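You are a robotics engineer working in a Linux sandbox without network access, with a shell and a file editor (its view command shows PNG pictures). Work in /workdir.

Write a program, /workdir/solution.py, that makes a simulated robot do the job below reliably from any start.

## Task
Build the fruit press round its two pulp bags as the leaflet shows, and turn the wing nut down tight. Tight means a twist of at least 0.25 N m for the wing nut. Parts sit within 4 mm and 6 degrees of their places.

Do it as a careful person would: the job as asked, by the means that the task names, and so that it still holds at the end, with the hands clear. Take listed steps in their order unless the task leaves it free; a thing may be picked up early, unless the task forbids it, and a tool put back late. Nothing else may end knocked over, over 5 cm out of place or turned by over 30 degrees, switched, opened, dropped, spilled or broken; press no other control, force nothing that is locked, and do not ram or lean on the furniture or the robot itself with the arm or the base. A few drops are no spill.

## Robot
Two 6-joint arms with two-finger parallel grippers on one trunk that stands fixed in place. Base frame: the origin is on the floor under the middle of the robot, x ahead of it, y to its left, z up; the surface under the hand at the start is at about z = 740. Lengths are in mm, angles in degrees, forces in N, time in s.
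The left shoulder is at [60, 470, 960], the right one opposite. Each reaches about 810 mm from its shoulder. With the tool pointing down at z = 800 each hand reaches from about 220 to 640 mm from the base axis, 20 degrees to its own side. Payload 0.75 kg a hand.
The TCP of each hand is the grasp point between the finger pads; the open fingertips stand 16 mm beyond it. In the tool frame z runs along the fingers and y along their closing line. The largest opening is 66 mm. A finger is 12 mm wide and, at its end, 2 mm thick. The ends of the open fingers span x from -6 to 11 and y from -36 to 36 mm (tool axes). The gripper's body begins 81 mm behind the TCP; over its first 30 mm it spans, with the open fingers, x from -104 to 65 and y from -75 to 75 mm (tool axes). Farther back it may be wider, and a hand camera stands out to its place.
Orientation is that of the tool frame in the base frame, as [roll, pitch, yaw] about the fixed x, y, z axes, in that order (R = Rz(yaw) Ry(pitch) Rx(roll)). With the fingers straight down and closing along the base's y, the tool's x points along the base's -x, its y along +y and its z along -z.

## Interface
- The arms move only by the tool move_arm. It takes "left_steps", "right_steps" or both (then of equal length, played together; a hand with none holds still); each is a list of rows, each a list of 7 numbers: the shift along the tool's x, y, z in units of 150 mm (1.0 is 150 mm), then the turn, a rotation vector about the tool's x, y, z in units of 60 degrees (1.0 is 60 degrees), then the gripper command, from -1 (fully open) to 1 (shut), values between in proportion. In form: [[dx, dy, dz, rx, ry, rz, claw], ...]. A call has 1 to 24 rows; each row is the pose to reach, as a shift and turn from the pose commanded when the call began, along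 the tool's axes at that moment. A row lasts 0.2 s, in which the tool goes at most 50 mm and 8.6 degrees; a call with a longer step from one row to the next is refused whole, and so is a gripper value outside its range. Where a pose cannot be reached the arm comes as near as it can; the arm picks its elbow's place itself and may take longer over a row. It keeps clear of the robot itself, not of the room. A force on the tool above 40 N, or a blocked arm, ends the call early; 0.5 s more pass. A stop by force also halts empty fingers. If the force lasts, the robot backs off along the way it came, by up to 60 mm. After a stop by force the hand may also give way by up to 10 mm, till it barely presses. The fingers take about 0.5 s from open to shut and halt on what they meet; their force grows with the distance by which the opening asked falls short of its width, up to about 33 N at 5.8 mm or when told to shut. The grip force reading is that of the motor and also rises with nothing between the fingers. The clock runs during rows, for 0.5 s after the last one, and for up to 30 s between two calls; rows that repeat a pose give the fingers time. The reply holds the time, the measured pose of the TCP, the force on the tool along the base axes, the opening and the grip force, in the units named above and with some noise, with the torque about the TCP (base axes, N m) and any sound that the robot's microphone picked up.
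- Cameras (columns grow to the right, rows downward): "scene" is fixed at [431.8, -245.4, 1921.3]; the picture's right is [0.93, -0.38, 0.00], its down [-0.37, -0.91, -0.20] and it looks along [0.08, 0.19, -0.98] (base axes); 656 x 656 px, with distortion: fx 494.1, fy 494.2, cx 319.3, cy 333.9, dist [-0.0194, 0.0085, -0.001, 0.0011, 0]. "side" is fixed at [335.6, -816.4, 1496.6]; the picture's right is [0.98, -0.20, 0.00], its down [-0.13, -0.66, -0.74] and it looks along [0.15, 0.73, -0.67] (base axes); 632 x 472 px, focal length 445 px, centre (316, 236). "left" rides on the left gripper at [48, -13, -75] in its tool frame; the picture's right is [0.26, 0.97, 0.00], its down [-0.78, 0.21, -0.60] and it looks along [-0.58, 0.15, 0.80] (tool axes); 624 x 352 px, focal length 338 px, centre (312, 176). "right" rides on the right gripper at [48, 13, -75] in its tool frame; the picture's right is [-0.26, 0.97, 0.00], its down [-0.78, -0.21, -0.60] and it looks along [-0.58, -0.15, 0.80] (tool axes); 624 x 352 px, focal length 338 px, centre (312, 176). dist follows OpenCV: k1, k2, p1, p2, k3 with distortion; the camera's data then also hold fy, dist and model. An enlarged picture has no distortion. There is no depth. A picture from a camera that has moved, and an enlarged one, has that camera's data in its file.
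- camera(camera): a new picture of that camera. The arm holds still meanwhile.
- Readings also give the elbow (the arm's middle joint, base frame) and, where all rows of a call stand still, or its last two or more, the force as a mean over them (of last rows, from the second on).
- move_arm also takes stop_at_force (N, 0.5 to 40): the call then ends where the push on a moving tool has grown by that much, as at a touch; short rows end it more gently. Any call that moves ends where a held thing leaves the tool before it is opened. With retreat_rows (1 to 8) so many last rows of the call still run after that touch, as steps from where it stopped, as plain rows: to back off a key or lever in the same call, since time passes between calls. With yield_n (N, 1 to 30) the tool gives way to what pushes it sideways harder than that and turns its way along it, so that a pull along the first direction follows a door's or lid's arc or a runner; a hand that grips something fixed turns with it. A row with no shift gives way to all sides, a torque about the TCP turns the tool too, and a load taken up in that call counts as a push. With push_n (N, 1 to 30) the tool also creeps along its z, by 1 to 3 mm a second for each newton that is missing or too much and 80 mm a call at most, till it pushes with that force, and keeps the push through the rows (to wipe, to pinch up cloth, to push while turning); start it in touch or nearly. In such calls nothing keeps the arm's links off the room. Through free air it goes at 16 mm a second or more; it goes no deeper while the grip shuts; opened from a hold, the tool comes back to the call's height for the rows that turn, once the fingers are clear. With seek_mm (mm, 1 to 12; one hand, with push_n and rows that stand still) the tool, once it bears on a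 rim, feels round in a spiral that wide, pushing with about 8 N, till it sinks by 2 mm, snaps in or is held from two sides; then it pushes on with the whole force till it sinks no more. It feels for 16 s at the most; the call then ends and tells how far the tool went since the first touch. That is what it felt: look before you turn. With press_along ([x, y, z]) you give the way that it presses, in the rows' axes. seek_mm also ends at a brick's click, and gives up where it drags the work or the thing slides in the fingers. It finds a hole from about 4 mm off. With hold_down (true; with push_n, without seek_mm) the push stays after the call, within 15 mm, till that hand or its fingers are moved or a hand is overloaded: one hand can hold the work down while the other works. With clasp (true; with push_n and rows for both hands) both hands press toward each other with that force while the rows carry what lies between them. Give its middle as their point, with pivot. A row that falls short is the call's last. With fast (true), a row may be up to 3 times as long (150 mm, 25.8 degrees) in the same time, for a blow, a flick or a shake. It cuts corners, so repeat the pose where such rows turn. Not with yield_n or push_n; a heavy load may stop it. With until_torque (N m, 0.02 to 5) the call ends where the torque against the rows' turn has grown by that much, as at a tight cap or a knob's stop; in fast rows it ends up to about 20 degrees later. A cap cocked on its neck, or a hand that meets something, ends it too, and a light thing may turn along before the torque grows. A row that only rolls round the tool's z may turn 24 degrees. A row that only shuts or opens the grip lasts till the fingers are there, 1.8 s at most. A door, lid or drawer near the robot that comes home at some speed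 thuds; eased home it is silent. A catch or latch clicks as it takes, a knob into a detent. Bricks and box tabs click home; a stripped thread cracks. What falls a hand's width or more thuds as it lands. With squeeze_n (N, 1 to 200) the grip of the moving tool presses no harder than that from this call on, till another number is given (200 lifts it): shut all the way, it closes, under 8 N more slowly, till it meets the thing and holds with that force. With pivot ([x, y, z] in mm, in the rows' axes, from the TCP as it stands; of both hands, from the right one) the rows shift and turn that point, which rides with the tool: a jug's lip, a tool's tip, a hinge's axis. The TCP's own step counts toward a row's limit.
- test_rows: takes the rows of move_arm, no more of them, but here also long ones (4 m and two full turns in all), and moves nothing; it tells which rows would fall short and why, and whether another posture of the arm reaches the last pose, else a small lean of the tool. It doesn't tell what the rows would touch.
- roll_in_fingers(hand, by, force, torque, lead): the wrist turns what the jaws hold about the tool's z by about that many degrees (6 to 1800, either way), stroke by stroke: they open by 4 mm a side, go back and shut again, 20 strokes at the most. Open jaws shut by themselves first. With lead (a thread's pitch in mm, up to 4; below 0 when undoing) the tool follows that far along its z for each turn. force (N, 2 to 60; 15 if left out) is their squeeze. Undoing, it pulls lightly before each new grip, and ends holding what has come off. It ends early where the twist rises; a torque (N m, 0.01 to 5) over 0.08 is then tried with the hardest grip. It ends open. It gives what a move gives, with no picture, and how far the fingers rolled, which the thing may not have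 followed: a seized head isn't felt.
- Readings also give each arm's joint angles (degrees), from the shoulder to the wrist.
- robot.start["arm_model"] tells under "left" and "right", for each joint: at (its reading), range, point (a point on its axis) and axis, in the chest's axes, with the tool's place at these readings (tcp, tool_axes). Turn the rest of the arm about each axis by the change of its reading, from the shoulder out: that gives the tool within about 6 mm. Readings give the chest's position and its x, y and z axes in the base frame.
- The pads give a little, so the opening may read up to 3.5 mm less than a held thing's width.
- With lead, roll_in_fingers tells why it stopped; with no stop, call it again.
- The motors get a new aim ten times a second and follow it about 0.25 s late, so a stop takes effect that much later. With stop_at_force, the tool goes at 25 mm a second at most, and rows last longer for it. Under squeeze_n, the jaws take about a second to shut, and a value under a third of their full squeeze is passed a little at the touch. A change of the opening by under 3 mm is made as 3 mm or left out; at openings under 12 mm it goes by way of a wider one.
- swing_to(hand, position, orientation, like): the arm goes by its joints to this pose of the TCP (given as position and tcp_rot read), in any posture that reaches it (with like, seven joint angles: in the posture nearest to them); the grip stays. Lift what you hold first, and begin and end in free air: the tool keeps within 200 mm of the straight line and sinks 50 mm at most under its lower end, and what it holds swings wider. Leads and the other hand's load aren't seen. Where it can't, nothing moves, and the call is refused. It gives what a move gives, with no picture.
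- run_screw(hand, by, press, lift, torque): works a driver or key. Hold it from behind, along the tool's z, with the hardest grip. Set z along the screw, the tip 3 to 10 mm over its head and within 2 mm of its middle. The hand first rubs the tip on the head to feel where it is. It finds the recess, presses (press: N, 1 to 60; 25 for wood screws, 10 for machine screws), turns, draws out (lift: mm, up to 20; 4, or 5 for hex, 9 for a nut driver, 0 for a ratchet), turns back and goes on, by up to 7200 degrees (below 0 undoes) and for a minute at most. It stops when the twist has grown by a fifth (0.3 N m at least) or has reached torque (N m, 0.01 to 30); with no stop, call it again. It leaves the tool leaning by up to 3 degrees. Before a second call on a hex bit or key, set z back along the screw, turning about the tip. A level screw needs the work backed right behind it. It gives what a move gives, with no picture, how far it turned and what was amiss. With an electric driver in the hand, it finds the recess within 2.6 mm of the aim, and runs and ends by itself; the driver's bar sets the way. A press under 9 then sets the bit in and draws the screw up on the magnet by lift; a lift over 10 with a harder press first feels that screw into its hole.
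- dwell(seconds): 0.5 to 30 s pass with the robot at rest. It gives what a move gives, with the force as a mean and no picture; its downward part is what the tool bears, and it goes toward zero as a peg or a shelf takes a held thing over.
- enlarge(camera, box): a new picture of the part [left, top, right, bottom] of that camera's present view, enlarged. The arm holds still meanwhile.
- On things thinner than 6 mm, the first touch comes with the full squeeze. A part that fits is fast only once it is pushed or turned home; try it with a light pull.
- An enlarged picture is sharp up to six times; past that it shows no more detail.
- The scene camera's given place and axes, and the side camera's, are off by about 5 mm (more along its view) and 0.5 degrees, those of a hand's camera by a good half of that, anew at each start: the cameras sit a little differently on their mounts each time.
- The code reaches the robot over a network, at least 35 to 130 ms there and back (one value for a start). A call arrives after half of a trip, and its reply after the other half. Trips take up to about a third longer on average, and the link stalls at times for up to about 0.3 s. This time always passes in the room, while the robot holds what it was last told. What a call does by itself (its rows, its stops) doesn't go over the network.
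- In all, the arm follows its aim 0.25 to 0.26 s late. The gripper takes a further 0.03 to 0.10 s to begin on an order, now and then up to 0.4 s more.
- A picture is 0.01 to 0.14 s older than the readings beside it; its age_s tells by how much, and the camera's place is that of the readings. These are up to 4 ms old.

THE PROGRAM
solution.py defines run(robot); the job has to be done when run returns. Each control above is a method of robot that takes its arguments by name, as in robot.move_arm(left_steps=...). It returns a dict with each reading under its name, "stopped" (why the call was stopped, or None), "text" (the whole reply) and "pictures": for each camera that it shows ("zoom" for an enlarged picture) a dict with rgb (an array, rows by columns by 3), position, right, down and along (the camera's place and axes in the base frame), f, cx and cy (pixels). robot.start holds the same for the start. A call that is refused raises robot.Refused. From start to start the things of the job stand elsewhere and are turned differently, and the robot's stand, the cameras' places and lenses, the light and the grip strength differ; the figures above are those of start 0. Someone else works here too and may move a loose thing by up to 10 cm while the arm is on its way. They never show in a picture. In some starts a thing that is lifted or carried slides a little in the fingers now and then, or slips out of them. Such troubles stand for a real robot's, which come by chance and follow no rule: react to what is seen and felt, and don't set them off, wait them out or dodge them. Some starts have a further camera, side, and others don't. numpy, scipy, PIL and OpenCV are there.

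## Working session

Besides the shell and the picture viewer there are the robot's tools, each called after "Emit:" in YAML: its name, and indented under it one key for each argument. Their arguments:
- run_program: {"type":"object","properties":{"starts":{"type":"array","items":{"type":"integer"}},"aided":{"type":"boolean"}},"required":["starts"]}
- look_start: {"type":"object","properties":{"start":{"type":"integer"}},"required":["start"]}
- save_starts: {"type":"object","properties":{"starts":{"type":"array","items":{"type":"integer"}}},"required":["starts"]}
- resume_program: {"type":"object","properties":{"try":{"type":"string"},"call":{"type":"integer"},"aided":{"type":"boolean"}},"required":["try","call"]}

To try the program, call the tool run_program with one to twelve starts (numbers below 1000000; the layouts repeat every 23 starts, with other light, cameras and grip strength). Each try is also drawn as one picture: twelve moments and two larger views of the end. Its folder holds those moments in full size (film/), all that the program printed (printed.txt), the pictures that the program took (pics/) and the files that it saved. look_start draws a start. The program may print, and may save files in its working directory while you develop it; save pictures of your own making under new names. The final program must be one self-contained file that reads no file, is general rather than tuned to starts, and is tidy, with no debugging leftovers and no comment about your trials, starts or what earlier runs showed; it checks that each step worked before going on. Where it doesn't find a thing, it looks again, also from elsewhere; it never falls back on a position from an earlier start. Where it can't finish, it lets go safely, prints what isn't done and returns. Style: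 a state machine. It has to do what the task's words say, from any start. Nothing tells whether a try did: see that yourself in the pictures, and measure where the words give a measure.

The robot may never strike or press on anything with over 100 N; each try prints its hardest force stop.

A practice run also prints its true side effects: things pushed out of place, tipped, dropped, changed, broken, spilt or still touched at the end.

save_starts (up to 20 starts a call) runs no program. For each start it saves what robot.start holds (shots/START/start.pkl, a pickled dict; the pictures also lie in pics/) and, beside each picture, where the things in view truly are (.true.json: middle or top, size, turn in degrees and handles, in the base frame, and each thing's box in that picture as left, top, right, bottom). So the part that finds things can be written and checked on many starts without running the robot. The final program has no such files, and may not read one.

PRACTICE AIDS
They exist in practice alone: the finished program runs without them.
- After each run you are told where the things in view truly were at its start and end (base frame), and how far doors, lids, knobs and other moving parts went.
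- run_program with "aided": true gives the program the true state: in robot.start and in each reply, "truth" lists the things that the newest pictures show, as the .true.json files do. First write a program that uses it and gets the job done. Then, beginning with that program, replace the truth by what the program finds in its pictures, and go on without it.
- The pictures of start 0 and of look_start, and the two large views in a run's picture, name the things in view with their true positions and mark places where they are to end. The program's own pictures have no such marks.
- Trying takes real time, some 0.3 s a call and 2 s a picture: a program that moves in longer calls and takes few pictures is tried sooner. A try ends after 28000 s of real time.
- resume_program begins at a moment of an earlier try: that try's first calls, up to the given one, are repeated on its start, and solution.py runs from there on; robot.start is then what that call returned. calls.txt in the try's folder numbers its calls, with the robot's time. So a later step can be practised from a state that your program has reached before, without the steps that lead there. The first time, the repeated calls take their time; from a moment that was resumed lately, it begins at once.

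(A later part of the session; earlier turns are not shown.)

Emit:
run_program:
  starts: [23,26,36,13,2,6,11,20,1,10,16,19]

```text
start 23: the program ran to its end; ended at 248 s after 165 calls; force stops 0; side effects: none; picture: runs/018_start23/film.png
truly, at the start (base frame, mm): spindle sleeve middle [355.0, -175.0, 792.0], turned -90.0 degrees; stave middle [629.0, 164.0, 757.0], turned -179.0 degrees; stave middle [310.0, 35.0, 812.0], turned -79.0 degrees; stave middle [580.0, 480.0, 745.0], turned -64.0 degrees; stave middle [464.0, 298.0, 757.0], turned -128.0 degrees; stave middle [334.0, -96.0, 757.0], turned 175.0 degrees; stave middle [645.0, 406.0, 752.0], turned -169.0 degrees; stave middle [528.0, 158.0, 781.0], turned 128.0 degrees; stave middle [440.0, 332.0, 767.0], turned 64.0 degrees; stave middle [444.0, 386.0, 757.0], turned 144.0 degrees; stave middle [542.0, 394.0, 757.0], turned -85.0 degrees; top hoop middle [362.0, 214.0, 761.0], turned 9.0 degrees; pulp bag middle [626.0, -212.0, 795.0], turned 55.0 degrees; half-round board middle [308.0, -404.0, 763.0], turned 39.0 degrees; press block middle [275.0, -220.0, 751.0], turned -74.0 degrees; pulp bag middle [590.0, -428.0, 795.0], turned -102.0 degrees
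truly, at the end (base frame, mm): spindle sleeve middle [345.0, -208.0, 792.0], turned -65.0 degrees; stave middle [629.0, 164.0, 757.0], turned -179.0 degrees; stave middle [310.0, 35.0, 812.0], turned -79.0 degrees; stave middle [580.0, 480.0, 745.0], turned -64.0 degrees; stave middle [464.0, 298.0, 757.0], turned -128.0 degrees; stave middle [334.0, -96.0, 757.0], turned 175.0 degrees; stave middle [645.0, 406.0, 752.0], turned -169.0 degrees; stave middle [528.0, 158.0, 781.0], turned 127.0 degrees; stave middle [440.0, 332.0, 767.0], turned 64.0 degrees; stave middle [444.0, 386.0, 757.0], turned 144.0 degrees; stave middle [542.0, 394.0, 757.0], turned -85.0 degrees; top hoop middle [362.0, 214.0, 761.0], turned 9.0 degrees; pulp bag middle [626.0, -212.0, 795.0], turned 55.0 degrees; half-round board middle [308.0, -404.0, 763.0], turned 39.0 degrees; press block middle [275.0, -220.0, 751.0], turned -74.0 degrees; pulp bag middle [590.0, -428.0, 795.0], turned -102.0 degrees
PICK: the sleeve lies otherwise than it seemed
HAND_OVER: the sleeve is not where it was
HAND_OVER: the sleeve is not where it was
HAND_OVER: the sleeve is not where it was
not done: sleeve, stave, stave, stave, stave, stave, stave, stave, stave, stave, stave, hoop, bag, bag
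time 248 calls 165 pics 58 cpu 28

start 26: the program ran to its end; ended at 275 s after 209 calls; force stops 0; side effects: press stave8 is still touched; picture: runs/018_start26/film.png
truly, at the start (base frame, mm): spindle sleeve middle [355.0, -75.0, 792.0], turned -90.0 degrees; stave middle [685.0, 263.0, 751.0], turned -180.0 degrees; stave middle [559.0, 264.0, 781.0], turned 145.0 degrees; stave middle [600.0, 472.0, 757.0], turned 176.0 degrees; stave middle [332.0, 161.0, 757.0], turned -23.0 degrees; stave middle [427.0, 433.0, 757.0], turned 169.0 degrees; stave middle [535.0, 592.0, 745.0], turned 10.0 degrees; stave middle [462.0, 538.0, 753.0], turned 90.0 degrees; stave middle [690.0, 329.0, 751.0], turned 0.0 degrees; stave middle [523.0, 464.0, 812.0], turned -55.0 degrees; stave middle [334.0, 99.0, 757.0], turned -27.0 degrees; top hoop middle [347.0, 305.0, 761.0], turned -31.0 degrees; pulp bag middle [647.0, -117.0, 793.0], turned 167.0 degrees; half-round board middle [497.0, -101.0, 763.0], turned 103.0 degrees; press block middle [645.0, -240.0, 762.0], turned 8.0 degrees; pulp bag middle [554.0, -287.0, 795.0], turned -91.0 degrees
truly, at the end (base frame, mm): spindle sleeve middle [520.0, 80.0, 858.0], turned -105.0 degrees; stave middle [685.0, 263.0, 751.0], turned -180.0 degrees; stave middle [559.0, 264.0, 781.0], turned 146.0 degrees; stave middle [600.0, 472.0, 757.0], turned 176.0 degrees; stave middle [332.0, 161.0, 757.0], turned -24.0 degrees; stave middle [427.0, 433.0, 757.0], turned 169.0 degrees; stave middle [535.0, 592.0, 745.0], turned 10.0 degrees; stave middle [462.0, 538.0, 753.0], turned 90.0 degrees; stave middle [690.0, 328.0, 751.0], turned 0.0 degrees; stave middle [584.0, 78.0, 961.0], turned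 -165.0 degrees; stave middle [334.0, 99.0, 757.0], turned -29.0 degrees; top hoop middle [347.0, 305.0, 761.0], turned -31.0 degrees; pulp bag middle [647.0, -117.0, 793.0], turned 167.0 degrees; half-round board middle [497.0, -101.0, 763.0], turned 103.0 degrees; press block middle [645.0, -240.0, 762.0], turned 8.0 degrees; pulp bag middle [554.0, -287.0, 795.0], turned -91.0 degrees
PICK: the sleeve is not where it was
PUT: the stave does not show clearly in the hand
PUT: the stave does not show clearly in the hand
PUT: the stave does not show clearly in the hand
LAY_DOWN: the stave cannot be laid down as it is held
FINISH: the stave cannot be laid down as it is held
time 274 calls 209 pics 74 cpu 32

start 36: the program ran to its end; ended at 641 s after 529 calls; force stops 0; side effects: press stave1 is still touched; picture: runs/018_start36/film.png
truly, at the start (base frame, mm): spindle sleeve middle [405.0, -75.0, 792.0], turned -90.0 degrees; stave middle [682.0, 258.0, 812.0], turned 113.0 degrees; stave middle [392.0, 169.0, 757.0], turned -164.0 degrees; stave middle [480.0, 272.0, 776.0], turned 122.0 degrees; stave middle [617.0, 493.0, 757.0], turned -136.0 degrees; stave middle [443.0, 451.0, 757.0], turned 174.0 degrees; stave middle [549.0, 592.0, 755.0], turned -177.0 degrees; stave middle [663.0, 442.0, 800.0], turned 93.0 degrees; stave middle [588.0, 256.0, 781.0], turned 135.0 degrees; stave middle [489.0, 212.0, 757.0], turned 174.0 degrees; stave middle [529.0, 452.0, 757.0], turned 175.0 degrees; top hoop middle [445.0, 330.0, 761.0], turned -90.0 degrees; pulp bag middle [657.0, -137.0, 795.0], turned -29.0 degrees; half-round board middle [410.0, -362.0, 759.0], turned 180.0 degrees; press block middle [373.0, 21.0, 764.0],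 turned -146.0 degrees; pulp bag middle [499.0, -227.0, 795.0], turned 17.0 degrees
truly, at the end (base frame, mm): spindle sleeve middle [405.0, -75.0, 792.0], turned -90.0 degrees; stave middle [604.0, 127.0, 852.0], turned 54.0 degrees; stave middle [536.0, 34.0, 883.0], turned -128.0 degrees; stave middle [625.0, 62.0, 852.0], turned -18.0 degrees; stave middle [536.0, 127.0, 852.0], turned -54.0 degrees; stave middle [443.0, 451.0, 757.0], turned 171.0 degrees; stave middle [604.0, 33.0, 852.0], turned -54.0 degrees; stave middle [698.0, 454.0, 751.0], turned 180.0 degrees; stave middle [625.0, 98.0, 852.0], turned 18.0 degrees; stave middle [570.0, 22.0, 852.0], turned -90.0 degrees; stave middle [570.0, 138.0, 852.0], turned -90.0 degrees; top hoop middle [445.0, 330.0, 761.0], turned -90.0 degrees; pulp bag middle [657.0, -137.0, 795.0], turned -29.0 degrees; half-round board middle [410.0, -362.0, 759.0], turned 180.0 degrees; press block middle [373.0, 21.0, 764.0], turned -146.0 degrees; pulp bag middle [499.0, -227.0, 795.0], turned 17.0 degrees
PICK: the stave is not where it was
SURVEY: the left arm did not get where it was sent
PUT: the right arm refused a move: row 1 steps farther than a row can; nothing moved
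cut off
time 641 calls 528 pics 191 cpu 62

start 13: the program ran to its end; ended at 381 s after 234 calls; force stops 0; side effects: press pan was pushed out of place; picture: runs/018_start13/film.png
truly, at the start (base frame, mm): spindle sleeve middle [405.0, -75.0, 792.0], turned -90.0 degrees; stave middle [682.0, 258.0, 812.0], turned 113.0 degrees; stave middle [392.0, 169.0, 757.0], turned -164.0 degrees; stave middle [480.0, 272.0, 776.0], turned 122.0 degrees; stave middle [617.0, 493.0, 757.0], turned -136.0 degrees; stave middle [443.0, 451.0, 757.0], turned 174.0 degrees; stave middle [549.0, 592.0, 755.0], turned -177.0 degrees; stave middle [663.0, 442.0, 800.0], turned 93.0 degrees; stave middle [588.0, 256.0, 781.0], turned 135.0 degrees; stave middle [489.0, 212.0, 757.0], turned 174.0 degrees; stave middle [529.0, 452.0, 757.0], turned 175.0 degrees; top hoop middle [445.0, 330.0, 761.0], turned -90.0 degrees; pulp bag middle [657.0, -137.0, 795.0], turned -29.0 degrees; half-round board middle [410.0, -362.0, 759.0], turned 180.0 degrees; press block middle [373.0, 21.0, 764.0], turned -146.0 degrees; pulp bag middle [499.0, -227.0, 795.0], turned 17.0 degrees
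truly, at the end (base frame, mm): spindle sleeve middle [405.0, -75.0, 792.0], turned -90.0 degrees; stave middle [746.0, 307.0, 745.0], turned 107.0 degrees; stave middle [392.0, 169.0, 757.0], turned -169.0 degrees; stave middle [480.0, 272.0, 776.0], turned 125.0 degrees; stave middle [617.0, 493.0, 757.0], turned -147.0 degrees; stave middle [443.0, 451.0, 757.0], turned -175.0 degrees; stave middle [549.0, 592.0, 755.0], turned -177.0 degrees; stave middle [696.0, 456.0, 752.0], turned 180.0 degrees; stave middle [611.0, 287.0, 767.0], turned -180.0 degrees; stave middle [489.0, 212.0, 757.0], turned -175.0 degrees; stave middle [529.0, 452.0, 757.0], turned -175.0 degrees; top hoop middle [445.0, 330.0, 761.0], turned -90.0 degrees; pulp bag middle [657.0, -137.0, 795.0], turned -29.0 degrees; half-round board middle [410.0, -362.0, 759.0], turned 180.0 degrees; press block middle [373.0, 21.0, 764.0], turned -146.0 degrees; pulp bag middle [499.0, -227.0, 795.0], turned 17.0 degrees
TIGHTEN: a pose is out of the left arm's reach
CRANK: the nut does not show clearly
CRANK: the nut does not show clearly
CRANK: the nut does not show clearly
CRANK: the nut does not show clearly
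the press is built
time 381 calls 234 pics 87 cpu 27

start 2: the program ran to its end; ended at 218 s after 160 calls; force stops 0; side effects: none; picture: runs/018_start2/film.png
truly, at the start (base frame, mm): spindle sleeve middle [355.0, -175.0, 792.0], turned -90.0 degrees; stave middle [625.0, 398.0, 757.0], turned -146.0 degrees; stave middle [507.0, 401.0, 812.0], turned -157.0 degrees; stave middle [594.0, 446.0, 752.0], turned 90.0 degrees; stave middle [508.0, 113.0, 757.0], turned 168.0 degrees; stave middle [363.0, 22.0, 757.0], turned 168.0 degrees; stave middle [718.0, 302.0, 745.0], turned -109.0 degrees; stave middle [351.0, 327.0, 757.0], turned -47.0 degrees; stave middle [694.0, 188.0, 745.0], turned 119.0 degrees; stave middle [585.0, 328.0, 801.0], turned 180.0 degrees; stave middle [430.0, 378.0, 757.0], turned -106.0 degrees; top hoop middle [387.0, 208.0, 761.0], turned -160.0 degrees; pulp bag middle [648.0, -275.0, 793.0], turned 31.0 degrees; half-round board middle [458.0, -199.0, 763.0], turned 41.0 degrees; press block middle [322.0, -213.0, 764.0], turned -173.0 degrees; pulp bag middle [335.0, -281.0, 795.0], turned 161.0 degrees
truly, at the end (base frame, mm): spindle sleeve middle [520.0, -20.0, 858.0], turned 60.0 degrees; stave middle [625.0, 398.0, 757.0], turned -146.0 degrees; stave middle [507.0, 401.0, 812.0], turned -157.0 degrees; stave middle [594.0, 446.0, 752.0], turned 90.0 degrees; stave middle [508.0, 113.0, 757.0], turned 178.0 degrees; stave middle [363.0, 22.0, 757.0], turned 178.0 degrees; stave middle [718.0, 302.0, 745.0], turned -109.0 degrees; stave middle [351.0, 327.0, 757.0], turned -50.0 degrees; stave middle [694.0, 188.0, 745.0], turned 119.0 degrees; stave middle [585.0, 327.0, 801.0],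 turned 180.0 degrees; stave middle [430.0, 378.0, 757.0], turned -111.0 degrees; top hoop middle [387.0, 208.0, 761.0], turned -160.0 degrees; pulp bag middle [648.0, -275.0, 793.0], turned 31.0 degrees; half-round board middle [458.0, -199.0, 763.0], turned 41.0 degrees; press block middle [322.0, -213.0, 764.0], turned -173.0 degrees; pulp bag middle [335.0, -281.0, 795.0], turned 161.0 degrees
TIGHTEN: a pose is out of the right arm's reach
TIGHTEN: a pose is out of the right arm's reach
TIGHTEN: a pose is out of the right arm's reach
TIGHTEN: a pose is out of the right arm's reach
TIGHTEN: a pose is out of the right arm's reach
the press is built
time 218 calls 160 pics 55 cpu 22

start 6: the program ran to its end; ended at 642 s after 508 calls; force stops 0; side effects: none; picture: runs/018_start6/film.png
truly, at the start (base frame, mm): spindle sleeve middle [355.0, -175.0, 792.0], turned -90.0 degrees; stave middle [397.0, 127.0, 812.0], turned -51.0 degrees; stave middle [455.0, 110.0, 757.0], turned 170.0 degrees; stave middle [516.0, 403.0, 757.0], turned -109.0 degrees; stave middle [496.0, 233.0, 812.0], turned 24.0 degrees; stave middle [340.0, 22.0, 757.0], turned 37.0 degrees; stave middle [626.0, 111.0, 812.0], turned 85.0 degrees; stave middle [513.0, 180.0, 812.0], turned 90.0 degrees; stave middle [315.0, 106.0, 757.0], turned -14.0 degrees; stave middle [454.0, 379.0, 757.0], turned -130.0 degrees; stave middle [714.0, 390.0, 745.0], turned -47.0 degrees; top hoop middle [395.0, 230.0, 761.0], turned -90.0 degrees; pulp bag middle [595.0, -215.0, 795.0], turned -90.0 degrees; half-round board middle [510.0, -215.0, 763.0], turned -90.0 degrees; press block middle [367.0, -235.0, 764.0], turned -11.0 degrees; pulp bag middle [607.0, -378.0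, 795.0], turned 48.0 degrees
truly, at the end (base frame, mm): spindle sleeve middle [355.0, -175.0, 792.0], turned -90.0 degrees; stave middle [388.0, 114.0, 812.0], turned -107.0 degrees; stave middle [455.0, 110.0, 757.0], turned 178.0 degrees; stave middle [516.0, 403.0, 757.0], turned -107.0 degrees; stave middle [496.0, 233.0, 812.0], turned 24.0 degrees; stave middle [340.0, 22.0, 757.0], turned 24.0 degrees; stave middle [626.0, 111.0, 812.0], turned 85.0 degrees; stave middle [513.0, 180.0, 812.0], turned 90.0 degrees; stave middle [315.0, 106.0, 757.0], turned -15.0 degrees; stave middle [454.0, 379.0, 757.0], turned -125.0 degrees; stave middle [714.0, 390.0, 745.0], turned -47.0 degrees; top hoop middle [395.0, 230.0, 761.0], turned -90.0 degrees; pulp bag middle [552.0, -21.0, 861.0], turned -89.0 degrees; half-round board middle [521.0, 10.0, 915.0], turned -180.0 degrees; press block middle [541.0, -21.0, 938.0], turned -90.0 degrees; pulp bag middle [490.0, -20.0, 861.0], turned 90.0 degrees
CHECK: the block does not show in its place
PICK: the block is not in the left hand
CHOOSE: no block is in view
CHOOSE: no block is in view
cut off
time 642 calls 508 pics 205 cpu 75

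start 11: the program ran to its end; ended at 641 s after 461 calls; force stops 0; side effects: press lid0 on the floor; picture: runs/018_start11/film.png
truly, at the start (base frame, mm): spindle sleeve middle [355.0, -175.0, 792.0], turned -90.0 degrees; stave middle [611.0, 269.0, 812.0], turned -81.0 degrees; stave middle [369.0, 340.0, 757.0], turned 171.0 degrees; stave middle [359.0, -17.0, 757.0], turned 167.0 degrees; stave middle [420.0, 118.0, 757.0], turned 171.0 degrees; stave middle [521.0, 356.0, 812.0], turned 19.0 degrees; stave middle [432.0, 345.0, 812.0], turned 114.0 degrees; stave middle [658.0, 330.0, 765.0], turned 180.0 degrees; stave middle [558.0, 356.0, 767.0], turned 180.0 degrees; stave middle [627.0, 383.0, 759.0], turned -180.0 degrees; stave middle [486.0, 405.0, 757.0], turned -100.0 degrees; top hoop middle [395.0, 230.0, 761.0], turned -90.0 degrees; pulp bag middle [553.0, -204.0, 795.0], turned 122.0 degrees; half-round board middle [516.0, -464.0, 760.0], turned -8.0 degrees; press block middle [408.0, -177.0, 764.0], turned -66.0 degrees; pulp bag middle [587.0, -352.0, 795.0], turned -87.0 degrees
truly, at the end (base frame, mm): spindle sleeve middle [355.0, -175.0, 792.0], turned -90.0 degrees; stave middle [611.0, 269.0, 812.0], turned -81.0 degrees; stave middle [369.0, 340.0, 757.0], turned 179.0 degrees; stave middle [359.0, -17.0, 757.0], turned 177.0 degrees; stave middle [420.0, 118.0, 757.0], turned 179.0 degrees; stave middle [521.0, 356.0, 812.0], turned 19.0 degrees; stave middle [432.0, 345.0, 812.0], turned 114.0 degrees; stave middle [658.0, 330.0, 765.0], turned 180.0 degrees; stave middle [558.0, 356.0, 767.0], turned 180.0 degrees; stave middle [627.0, 383.0, 759.0], turned -180.0 degrees; stave middle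 [486.0, 405.0, 757.0], turned -99.0 degrees; top hoop middle [395.0, 230.0, 761.0], turned -90.0 degrees; pulp bag middle [552.0, -22.0, 861.0], turned -91.0 degrees; half-round board middle [332.0, 90.0, 11.0], turned 4.0 degrees; press block middle [408.0, -177.0, 764.0], turned -66.0 degrees; pulp bag middle [487.0, -18.0, 861.0], turned 89.0 degrees
PICK: the board is not where it was
SURVEY: the right arm did not get where it was sent
PICK: the board is not in the right hand
HAND_OVER: the right arm stopped: stopped in row 16 (right hand): the held thing left the tool; the commanded pose is now the measured one
RECOVER: the board is not in the right hand
CHOOSE: no board is in view
CHOOSE: no board is in view
cut off
time 641 calls 461 pics 180 cpu 81

start 20: the program ran to its end; ended at 611 s after 423 calls; force stops 0; side effects: press bag0 on the floor; picture: runs/018_start20/film.png
truly, at the start (base frame, mm): spindle sleeve middle [405.0, -125.0, 792.0], turned -90.0 degrees; stave middle [522.0, 181.0, 757.0], turned 174.0 degrees; stave middle [504.0, 443.0, 757.0], turned -69.0 degrees; stave middle [408.0, 80.0, 757.0], turned 174.0 degrees; stave middle [621.0, 170.0, 812.0], turned -2.0 degrees; stave middle [505.0, 389.0, 757.0], turned 174.0 degrees; stave middle [482.0, 437.0, 767.0], turned -54.0 degrees; stave middle [473.0, 180.0, 812.0], turned -62.0 degrees; stave middle [594.0, 395.0, 812.0], turned 88.0 degrees; stave middle [575.0, 539.0, 755.0], turned 175.0 degrees; stave middle [376.0, 98.0, 757.0], turned 80.0 degrees; top hoop middle [445.0, 280.0, 761.0], turned -90.0 degrees; pulp bag middle [675.0, -150.0, 795.0], turned 53.0 degrees; half-round board middle [560.0, -165.0, 763.0], turned -90.0 degrees;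 press block middle [378.0, -55.0, 764.0], turned -38.0 degrees; pulp bag middle [643.0, -324.0, 795.0], turned 120.0 degrees
truly, at the end (base frame, mm): spindle sleeve middle [405.0, -125.0, 792.0], turned -90.0 degrees; stave middle [522.0, 181.0, 757.0], turned 179.0 degrees; stave middle [504.0, 443.0, 757.0], turned -68.0 degrees; stave middle [408.0, 80.0, 757.0], turned 179.0 degrees; stave middle [621.0, 170.0, 812.0], turned -2.0 degrees; stave middle [505.0, 389.0, 757.0], turned 179.0 degrees; stave middle [482.0, 437.0, 767.0], turned -53.0 degrees; stave middle [473.0, 180.0, 812.0], turned -62.0 degrees; stave middle [594.0, 395.0, 812.0], turned 88.0 degrees; stave middle [575.0, 539.0, 755.0], turned 175.0 degrees; stave middle [376.0, 98.0, 757.0], turned 66.0 degrees; top hoop middle [445.0, 280.0, 761.0], turned -90.0 degrees; pulp bag middle [54.0, 465.0, 20.0], turned -154.0 degrees; half-round board middle [560.0, -165.0, 763.0], turned -90.0 degrees; press block middle [378.0, -55.0, 764.0], turned -38.0 degrees; pulp bag middle [601.0, 28.0, 861.0], turned -90.0 degrees
HAND_OVER: the right arm stopped: stopped in row 2 (left hand): the held thing left the tool; the commanded pose is now the measured one
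PUT: the bag is not in the left hand
SURVEY: the right arm did not get where it was sent
CHOOSE: no bag is in view
CHOOSE: no bag is in view
CHOOSE: no bag is in view
CHOOSE: no bag is in view
CHOOSE: no bag is in view
not done: bag, board, board, block, block, plate, nut
time 610 calls 423 pics 162 cpu 80

start 1: the program ran to its end; ended at 459 s after 322 calls; force stops 4, the hardest at 46 N; side effects: wash muslin was pushed out of place; picture: runs/018_start1/film.png
truly, at the start (base frame, mm): spindle sleeve middle [405.0, -125.0, 792.0], turned -90.0 degrees; stave middle [633.0, 531.0, 745.0], turned -12.0 degrees; stave middle [419.0, 357.0, 812.0], turned -45.0 degrees; stave middle [637.0, 383.0, 802.0], turned 0.0 degrees; stave middle [381.0, 76.0, 757.0], turned 46.0 degrees; stave middle [490.0, 400.0, 767.0], turned -177.0 degrees; stave middle [681.0, 326.0, 757.0], turned 178.0 degrees; stave middle [679.0, 174.0, 757.0], turned -166.0 degrees; stave middle [379.0, 348.0, 757.0], turned -21.0 degrees; stave middle [585.0, 431.0, 757.0], turned 174.0 degrees; stave middle [496.0, 429.0, 757.0], turned 2.0 degrees; top hoop middle [444.0, 234.0, 761.0], turned -179.0 degrees; pulp bag middle [677.0, -175.0, 795.0], turned 139.0 degrees; half-round board middle [560.0, -165.0, 763.0], turned -90.0 degrees; press block middle [694.0, -264.0, 762.0], turned -159.0 degrees; pulp bag middle [540.0, -446.0, 760.0], turned -134.0 degrees
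truly, at the end (base frame, mm): spindle sleeve middle [405.0, -125.0, 792.0], turned -90.0 degrees; stave middle [633.0, 531.0, 745.0], turned -12.0 degrees; stave middle [419.0, 357.0, 812.0], turned -45.0 degrees; stave middle [637.0, 383.0, 802.0], turned 0.0 degrees; stave middle [381.0, 76.0, 757.0], turned 46.0 degrees; stave middle [490.0, 400.0, 767.0], turned -177.0 degrees; stave middle [681.0, 326.0, 757.0], turned 178.0 degrees; stave middle [679.0, 174.0, 757.0], turned -166.0 degrees; stave middle [379.0, 348.0, 757.0], turned -20.0 degrees; stave middle [585.0, 431.0, 757.0], turned 174.0 degrees; stave middle [496.0, 429.0, 757.0], turned 2.0 degrees; top hoop middle [444.0, 234.0, 761.0], turned -179.0 degrees; pulp bag middle [672.0, -180.0, 795.0], turned 140.0 degrees; half-round board middle [560.0, -165.0, 763.0], turned -90.0 degrees; press block middle [694.0, -264.0, 762.0], turned -159.0 degrees; pulp bag middle [540.0, -446.0, 760.0], turned -134.0 degrees
PICK: the right arm stopped: stopped in row 5 (right hand): the force on the tool passed its limit at 40 N (the readings are from after the stop); the commanded pose is now the measured one
PICK: the right arm stopped: stopped in row 4 (right hand): the force on the tool passed its limit at 43 N (the readings are from after the stop); the commanded pose is now the measured one
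PICK: the right arm stopped: stopped in row 7 (right hand): the force on the tool passed its limit at 40 N (the readings are from after the stop); the commanded pose is now the measured one
PICK: the right arm stopped: stopped in row 8 (right hand): the force on the tool passed its limit at 46 N (the readings are from after the stop); the commanded pose is now the measured one
PICK: the bag is not in the right hand
FINISH: the right arm stopped: stopped in row 3 (right hand): the held thing left the tool; the commanded pose is now the measured one
time 459 calls 322 pics 126 cpu 66

start 10: the program ran to its end; ended at 641 s after 467 calls; force stops 2, the hardest at 40 N; side effects: none; picture: runs/018_start10/film.png
truly, at the start (base frame, mm): spindle sleeve middle [355.0, -175.0, 792.0], turned -90.0 degrees; stave middle [410.0, 370.0, 757.0], turned -150.0 degrees; stave middle [378.0, 114.0, 757.0], turned 174.0 degrees; stave middle [332.0, 9.0, 757.0], turned -10.0 degrees; stave middle [480.0, 233.0, 812.0], turned -29.0 degrees; stave middle [487.0, 122.0, 757.0], turned 174.0 degrees; stave middle [528.0, 471.0, 745.0], turned 4.0 degrees; stave middle [683.0, 153.0, 752.0], turned 180.0 degrees; stave middle [709.0, 341.0, 745.0], turned -61.0 degrees; stave middle [643.0, 418.0, 752.0], turned -108.0 degrees; stave middle [483.0, 332.0, 757.0], turned 174.0 degrees; top hoop middle [350.0, 227.0, 761.0], turned 13.0 degrees; pulp bag middle [583.0, -280.0, 795.0], turned 82.0 degrees; half-round board middle [510.0, -215.0, 763.0], turned -90.0 degrees; press block middle [438.0, -232.0, 764.0], turned 104.0 degrees; pulp bag middle [553.0, -513.0, 760.0], turned 176.0 degrees
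truly, at the end (base frame, mm): spindle sleeve middle [355.0, -175.0, 792.0], turned -90.0 degrees; stave middle [410.0, 370.0, 757.0], turned -141.0 degrees; stave middle [378.0, 112.0, 757.0], turned -110.0 degrees; stave middle [332.0, 9.0, 757.0], turned -11.0 degrees; stave middle [480.0, 233.0, 812.0], turned -29.0 degrees; stave middle [489.0, 123.0, 757.0], turned -177.0 degrees; stave middle [528.0, 471.0, 745.0], turned 4.0 degrees; stave middle [683.0, 153.0, 752.0], turned 180.0 degrees; stave middle [709.0, 341.0, 745.0], turned -61.0 degrees; stave middle [643.0, 418.0, 752.0], turned -108.0 degrees; stave middle [483.0, 332.0, 757.0], turned -177.0 degrees; top hoop middle [345.0, 234.0, 761.0], turned 14.0 degrees; pulp bag middle [550.0, -24.0, 861.0], turned 91.0 degrees; half-round board middle [510.0, -215.0, 763.0], turned -90.0 degrees; press block middle [438.0, -232.0, 764.0], turned 104.0 degrees; pulp bag middle [396.0, 157.0, 780.0], turned -79.0 degrees
PICK: the right arm did not get where it was sent
PICK: the right arm stopped: stopped in row 4 (right hand): the force on the tool passed its limit at 40 N (the readings are from after the stop); the commanded pose is now the measured one
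PICK: the right arm stopped: stopped in row 5 (right hand): the force on the tool passed its limit at 40 N (the readings are from after the stop); the commanded pose is now the measured one
PICK: the right arm did not get where it was sent
HAND_OVER: the right arm stopped: stopped in row 15 (right hand): the held thing left the tool; the commanded pose is now the measured one
RECOVER: the bag is not in the right hand
CHOOSE: no bag is in view
cut off
time 641 calls 467 pics 181 cpu 88

start 16: the program ran to its end; ended at 405 s after 271 calls; force stops 1, the hardest at 40 N; side effects: press bag1 is still touched; picture: runs/018_start16/film.png
truly, at the start (base frame, mm): spindle sleeve middle [355.0, -175.0, 792.0], turned -90.0 degrees; stave middle [433.0, 329.0, 757.0], turned 170.0 degrees; stave middle [704.0, 229.0, 745.0], turned -167.0 degrees; stave middle [362.0, -12.0, 757.0], turned 169.0 degrees; stave middle [728.0, 350.0, 745.0], turned 23.0 degrees; stave middle [371.0, 71.0, 757.0], turned 170.0 degrees; stave middle [704.0, 180.0, 745.0], turned -175.0 degrees; stave middle [477.0, 125.0, 757.0], turned 170.0 degrees; stave middle [472.0, 389.0, 757.0], turned -140.0 degrees; stave middle [584.0, 363.0, 757.0], turned 174.0 degrees; stave middle [330.0, 24.0, 757.0], turned 7.0 degrees; top hoop middle [356.0, 209.0, 761.0], turned 102.0 degrees; pulp bag middle [606.0, -232.0, 795.0], turned -167.0 degrees; half-round board middle [510.0, -215.0, 763.0], turned -90.0 degrees; press block middle [545.0, -380.0, 764.0], turned -47.0 degrees; pulp bag middle [686.0, -291.0, 760.0], turned -45.0 degrees
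truly, at the end (base frame, mm): spindle sleeve middle [355.0, -175.0, 792.0], turned -90.0 degrees; stave middle [433.0, 329.0, 757.0], turned 173.0 degrees; stave middle [704.0, 229.0, 745.0], turned -167.0 degrees; stave middle [362.0, -12.0, 757.0], turned 99.0 degrees; stave middle [728.0, 350.0, 745.0], turned 23.0 degrees; stave middle [371.0, 71.0, 757.0], turned 173.0 degrees; stave middle [704.0, 180.0, 745.0], turned -175.0 degrees; stave middle [477.0, 125.0, 757.0], turned 173.0 degrees; stave middle [472.0, 389.0, 757.0], turned -137.0 degrees; stave middle [584.0, 363.0, 757.0], turned 176.0 degrees; stave middle [329.0, 24.0, 757.0], turned 6.0 degrees; top hoop middle [356.0, 209.0, 761.0], turned 102.0 degrees; pulp bag middle [550.0, -19.0, 861.0], turned -89.0 degrees; half-round board middle [510.0, -215.0, 763.0], turned -90.0 degrees; press block middle [545.0, -380.0, 764.0], turned -47.0 degrees; pulp bag middle [374.0, 53.0, 1000.0], turned 159.0 degrees
PICK: a pose is out of the right arm's reach
HAND_OVER: the left arm stopped: stopped in row 5 (left hand): the arm was blocked; the commanded pose is now the measured one
RECOVER: the left arm stopped: stopped in row 6 (right hand): the held thing left the tool; the commanded pose is now the measured one
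HAND_OVER: the bag is not in the right hand
HAND_OVER: the bag is not in the right hand
FINISH: the right arm stopped: stopped in row 4 (right hand): the force on the tool passed its limit at 40 N (the readings are from after the stop); the commanded pose is now the measured one
time 405 calls 271 pics 97 cpu 50

start 19: the program ran to its end; ended at 163 s after 113 calls; force stops 0; side effects: none; picture: runs/018_start19/film.png
truly, at the start (base frame, mm): spindle sleeve middle [355.0, -175.0, 792.0], turned -90.0 degrees; stave middle [521.0, 419.0, 800.0], turned 95.0 degrees; stave middle [494.0, 390.0, 757.0], turned -115.0 degrees; stave middle [456.0, 113.0, 757.0], turned 170.0 degrees; stave middle [575.0, 258.0, 812.0], turned -64.0 degrees; stave middle [377.0, 349.0, 757.0], turned 170.0 degrees; stave middle [476.0, 344.0, 812.0], turned 154.0 degrees; stave middle [619.0, 385.0, 757.0], turned -171.0 degrees; stave middle [313.0, 112.0, 757.0], turned 6.0 degrees; stave middle [520.0, 169.0, 813.0], turned 0.0 degrees; stave middle [484.0, 192.0, 812.0], turned -71.0 degrees; top hoop middle [365.0, 234.0, 761.0], turned -104.0 degrees; pulp bag middle [624.0, -233.0, 795.0], turned -42.0 degrees; half-round board middle [495.0, -282.0, 763.0], turned 101.0 degrees; press block middle [315.0, 18.0, 764.0], turned 97.0 degrees; pulp bag middle [689.0, -359.0, 766.0], turned 125.0 degrees
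truly, at the end (base frame, mm): spindle sleeve middle [355.0, -175.0, 792.0], turned -90.0 degrees; stave middle [521.0, 419.0, 800.0], turned 95.0 degrees; stave middle [494.0, 390.0, 757.0], turned -115.0 degrees; stave middle [456.0, 113.0, 757.0], turned 167.0 degrees; stave middle [575.0, 258.0, 812.0], turned -64.0 degrees; stave middle [377.0, 349.0, 757.0], turned 167.0 degrees; stave middle [476.0, 344.0, 812.0], turned 154.0 degrees; stave middle [619.0, 385.0, 757.0], turned -172.0 degrees; stave middle [313.0, 112.0, 757.0], turned 6.0 degrees; stave middle [520.0, 169.0, 813.0], turned 0.0 degrees; stave middle [484.0, 192.0, 812.0], turned -71.0 degrees; top hoop middle [365.0, 234.0, 761.0], turned -104.0 degrees; pulp bag middle [624.0, -233.0, 795.0], turned -42.0 degrees; half-round board middle [493.0, -275.0, 763.0], turned 104.0 degrees; press block middle [315.0, 18.0, 764.0], turned 97.0 degrees; pulp bag middle [525.0, -373.0, 773.0], turned 96.0 degrees
HAND_OVER: the bag is not where it was
HAND_OVER: the bag is not where it was
HAND_OVER: the bag is not where it was
PICK: the bag is not where it was
not done: bag, bag, board, board, block, block, plate, nut
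time 163 calls 113 pics 35 cpu 22
```

```bash
cd /workdir; for s in 36 11 20 10; do echo "== $s"; grep -B4 -A3 "did not get\|refused" runs/018_start$s/log.txt | sed -E 's/ u[0-9]+ +/ /; s/\[ +/[/g; s/ +/ /g' | cut -c1-220; done; grep -n "cut\|time" runs/018_start36/log.txt | tail -2; tail -1 runs/018_start36/log.txt
```

```text
== 36
216s c185 fit27 take stave q0.28 views [71, 72] d [-0.4 -1.4 4.8 -6.5 -0.2 -59.5] at [-24.3 521.9 801.4]
216s c185 PRINT PICK: the stave is not where it was
216s c185 RECOVER stave 
216s c185 SURVEY stave 
223s c187 PRINT SURVEY: the left arm did not get where it was sent
223s c187 RECOVER stave 
223s c187 SURVEY stave 
225s c188 swing l [0 -60 122 0 112 0] 1 err [0.5 0.6 0.3 -0.1 0.3 0.7]
--
502s c403 glide r 6mm miss [-0.5 0. -0.3] F [10. 16. -4.] open 9.0
503s c404 glide r* 8mm miss [3.1 0.2 8.6] F [-8. -11. 5.] open 9.0
505s c405 glide r* 1mm miss [3.5 0.4 13.2] F [-7. -10. 8.] open 9.0
506s c406 glide r* 1mm miss [5. 1.3 18.4] F [-8. -11. 11.] open 9.0
506s c406 PRINT PUT: the right arm refused a move: row 1 steps farther than a row can; nothing moved
506s c406 RECOVER stave 
508s c407 glide r 70mm miss [-0.1 0.5 -0.7] F [9. 15. -3.] open 9.0
508s c407 CARRY stave 
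== 11
225s c162 jaws r 51 -> 51.4 force 0.0
227s c163 glide r 68mm miss [-5.9 3.1 -2.4] F [-0. -0. -6.] open 51.4
227s c163 SURVEY board 
235s c165 swing l [0 -60 122 0 112 0] 1 err [-7.5 -1. 1.1 1.7 -0.2 -6.9]
237s c166 PRINT SURVEY: the right arm did not get where it was sent
237s c166 RECOVER board 
237s c166 SURVEY board 
238s c167 swing l [0 -60 122 0 112 0] 1 err [-5.7 0.2 1.1 0.9 0. -5. ]
== 20
146s c90 PRINT PUT: the bag is not in the left hand
146s c90 RECOVER bag 
146s c90 SURVEY bag 
150s c91 swing l [0 -60 122 0 112 0] 1 err [-5.6 -0.9 0.6 1.2 -0.1 -4.7]
157s c93 PRINT SURVEY: the right arm did not get where it was sent
157s c93 RECOVER bag 
157s c93 SURVEY bag 
158s c94 swing l [0 -60 122 0 112 0] 1 err [-4.3 0.3 0.6 0.6 0. -3.7]
== 10
68s c58 cal right [-0. 0.1 -0. 0.2 0.3 1.1] [-1.1 -0.4 4.9 0. -0.1 -0. ]
68s c58 CHOOSE bag 
68s c58 PICK bag take bag[32. -494. 759.] right w20 pad[-11. 38. -25.] dir[0.89, -0.06, -0.45] q[-12. 37. 135. -10. -56. 88.] way[-39. -54. 20.] score 2.9 skew 0
80s c59 jaws r 30 -> 30.0 force 0.1
84s c60 PRINT PICK: the right arm did not get where it was sent
84s c60 RECOVER bag 
84s c60 SURVEY bag 
85s c61 swing l [0 -60 122 0 112 0] 1 err [-5.4 -0.1 0.6 0.8 -0.1 -4.5]
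--
323s c244 cal right [-0. 0.1 -0. 0.2 0.2 1.1] [-1.1 -0.2 5.3 0. -0.1 -0.1]
323s c244 CHOOSE bag 
323s c244 PICK bag take bag[33. -495. 758.] right w22 pad[-13. 38. 1.] dir[0.72, -0.44, -0.53] q[9. 35. 129. -132. 46. -123.] way[-40. 50. 29.] score -0.5 skew 0
335s c245 jaws r 32 -> 33.0 force 0.0
342s c247 PRINT PICK: the right arm did not get where it was sent
342s c247 RECOVER bag 
342s c247 SURVEY bag 
343s c248 swing l [0 -60 122 0 112 0] 1 err [-4.6 0.1 0.4 0.5 -0.3 -3.4]
621:641s c528 u62 cut off
641s c528 u62 {'move_arm': 1208, 'enlarge': 118, 'camera': 171}
```

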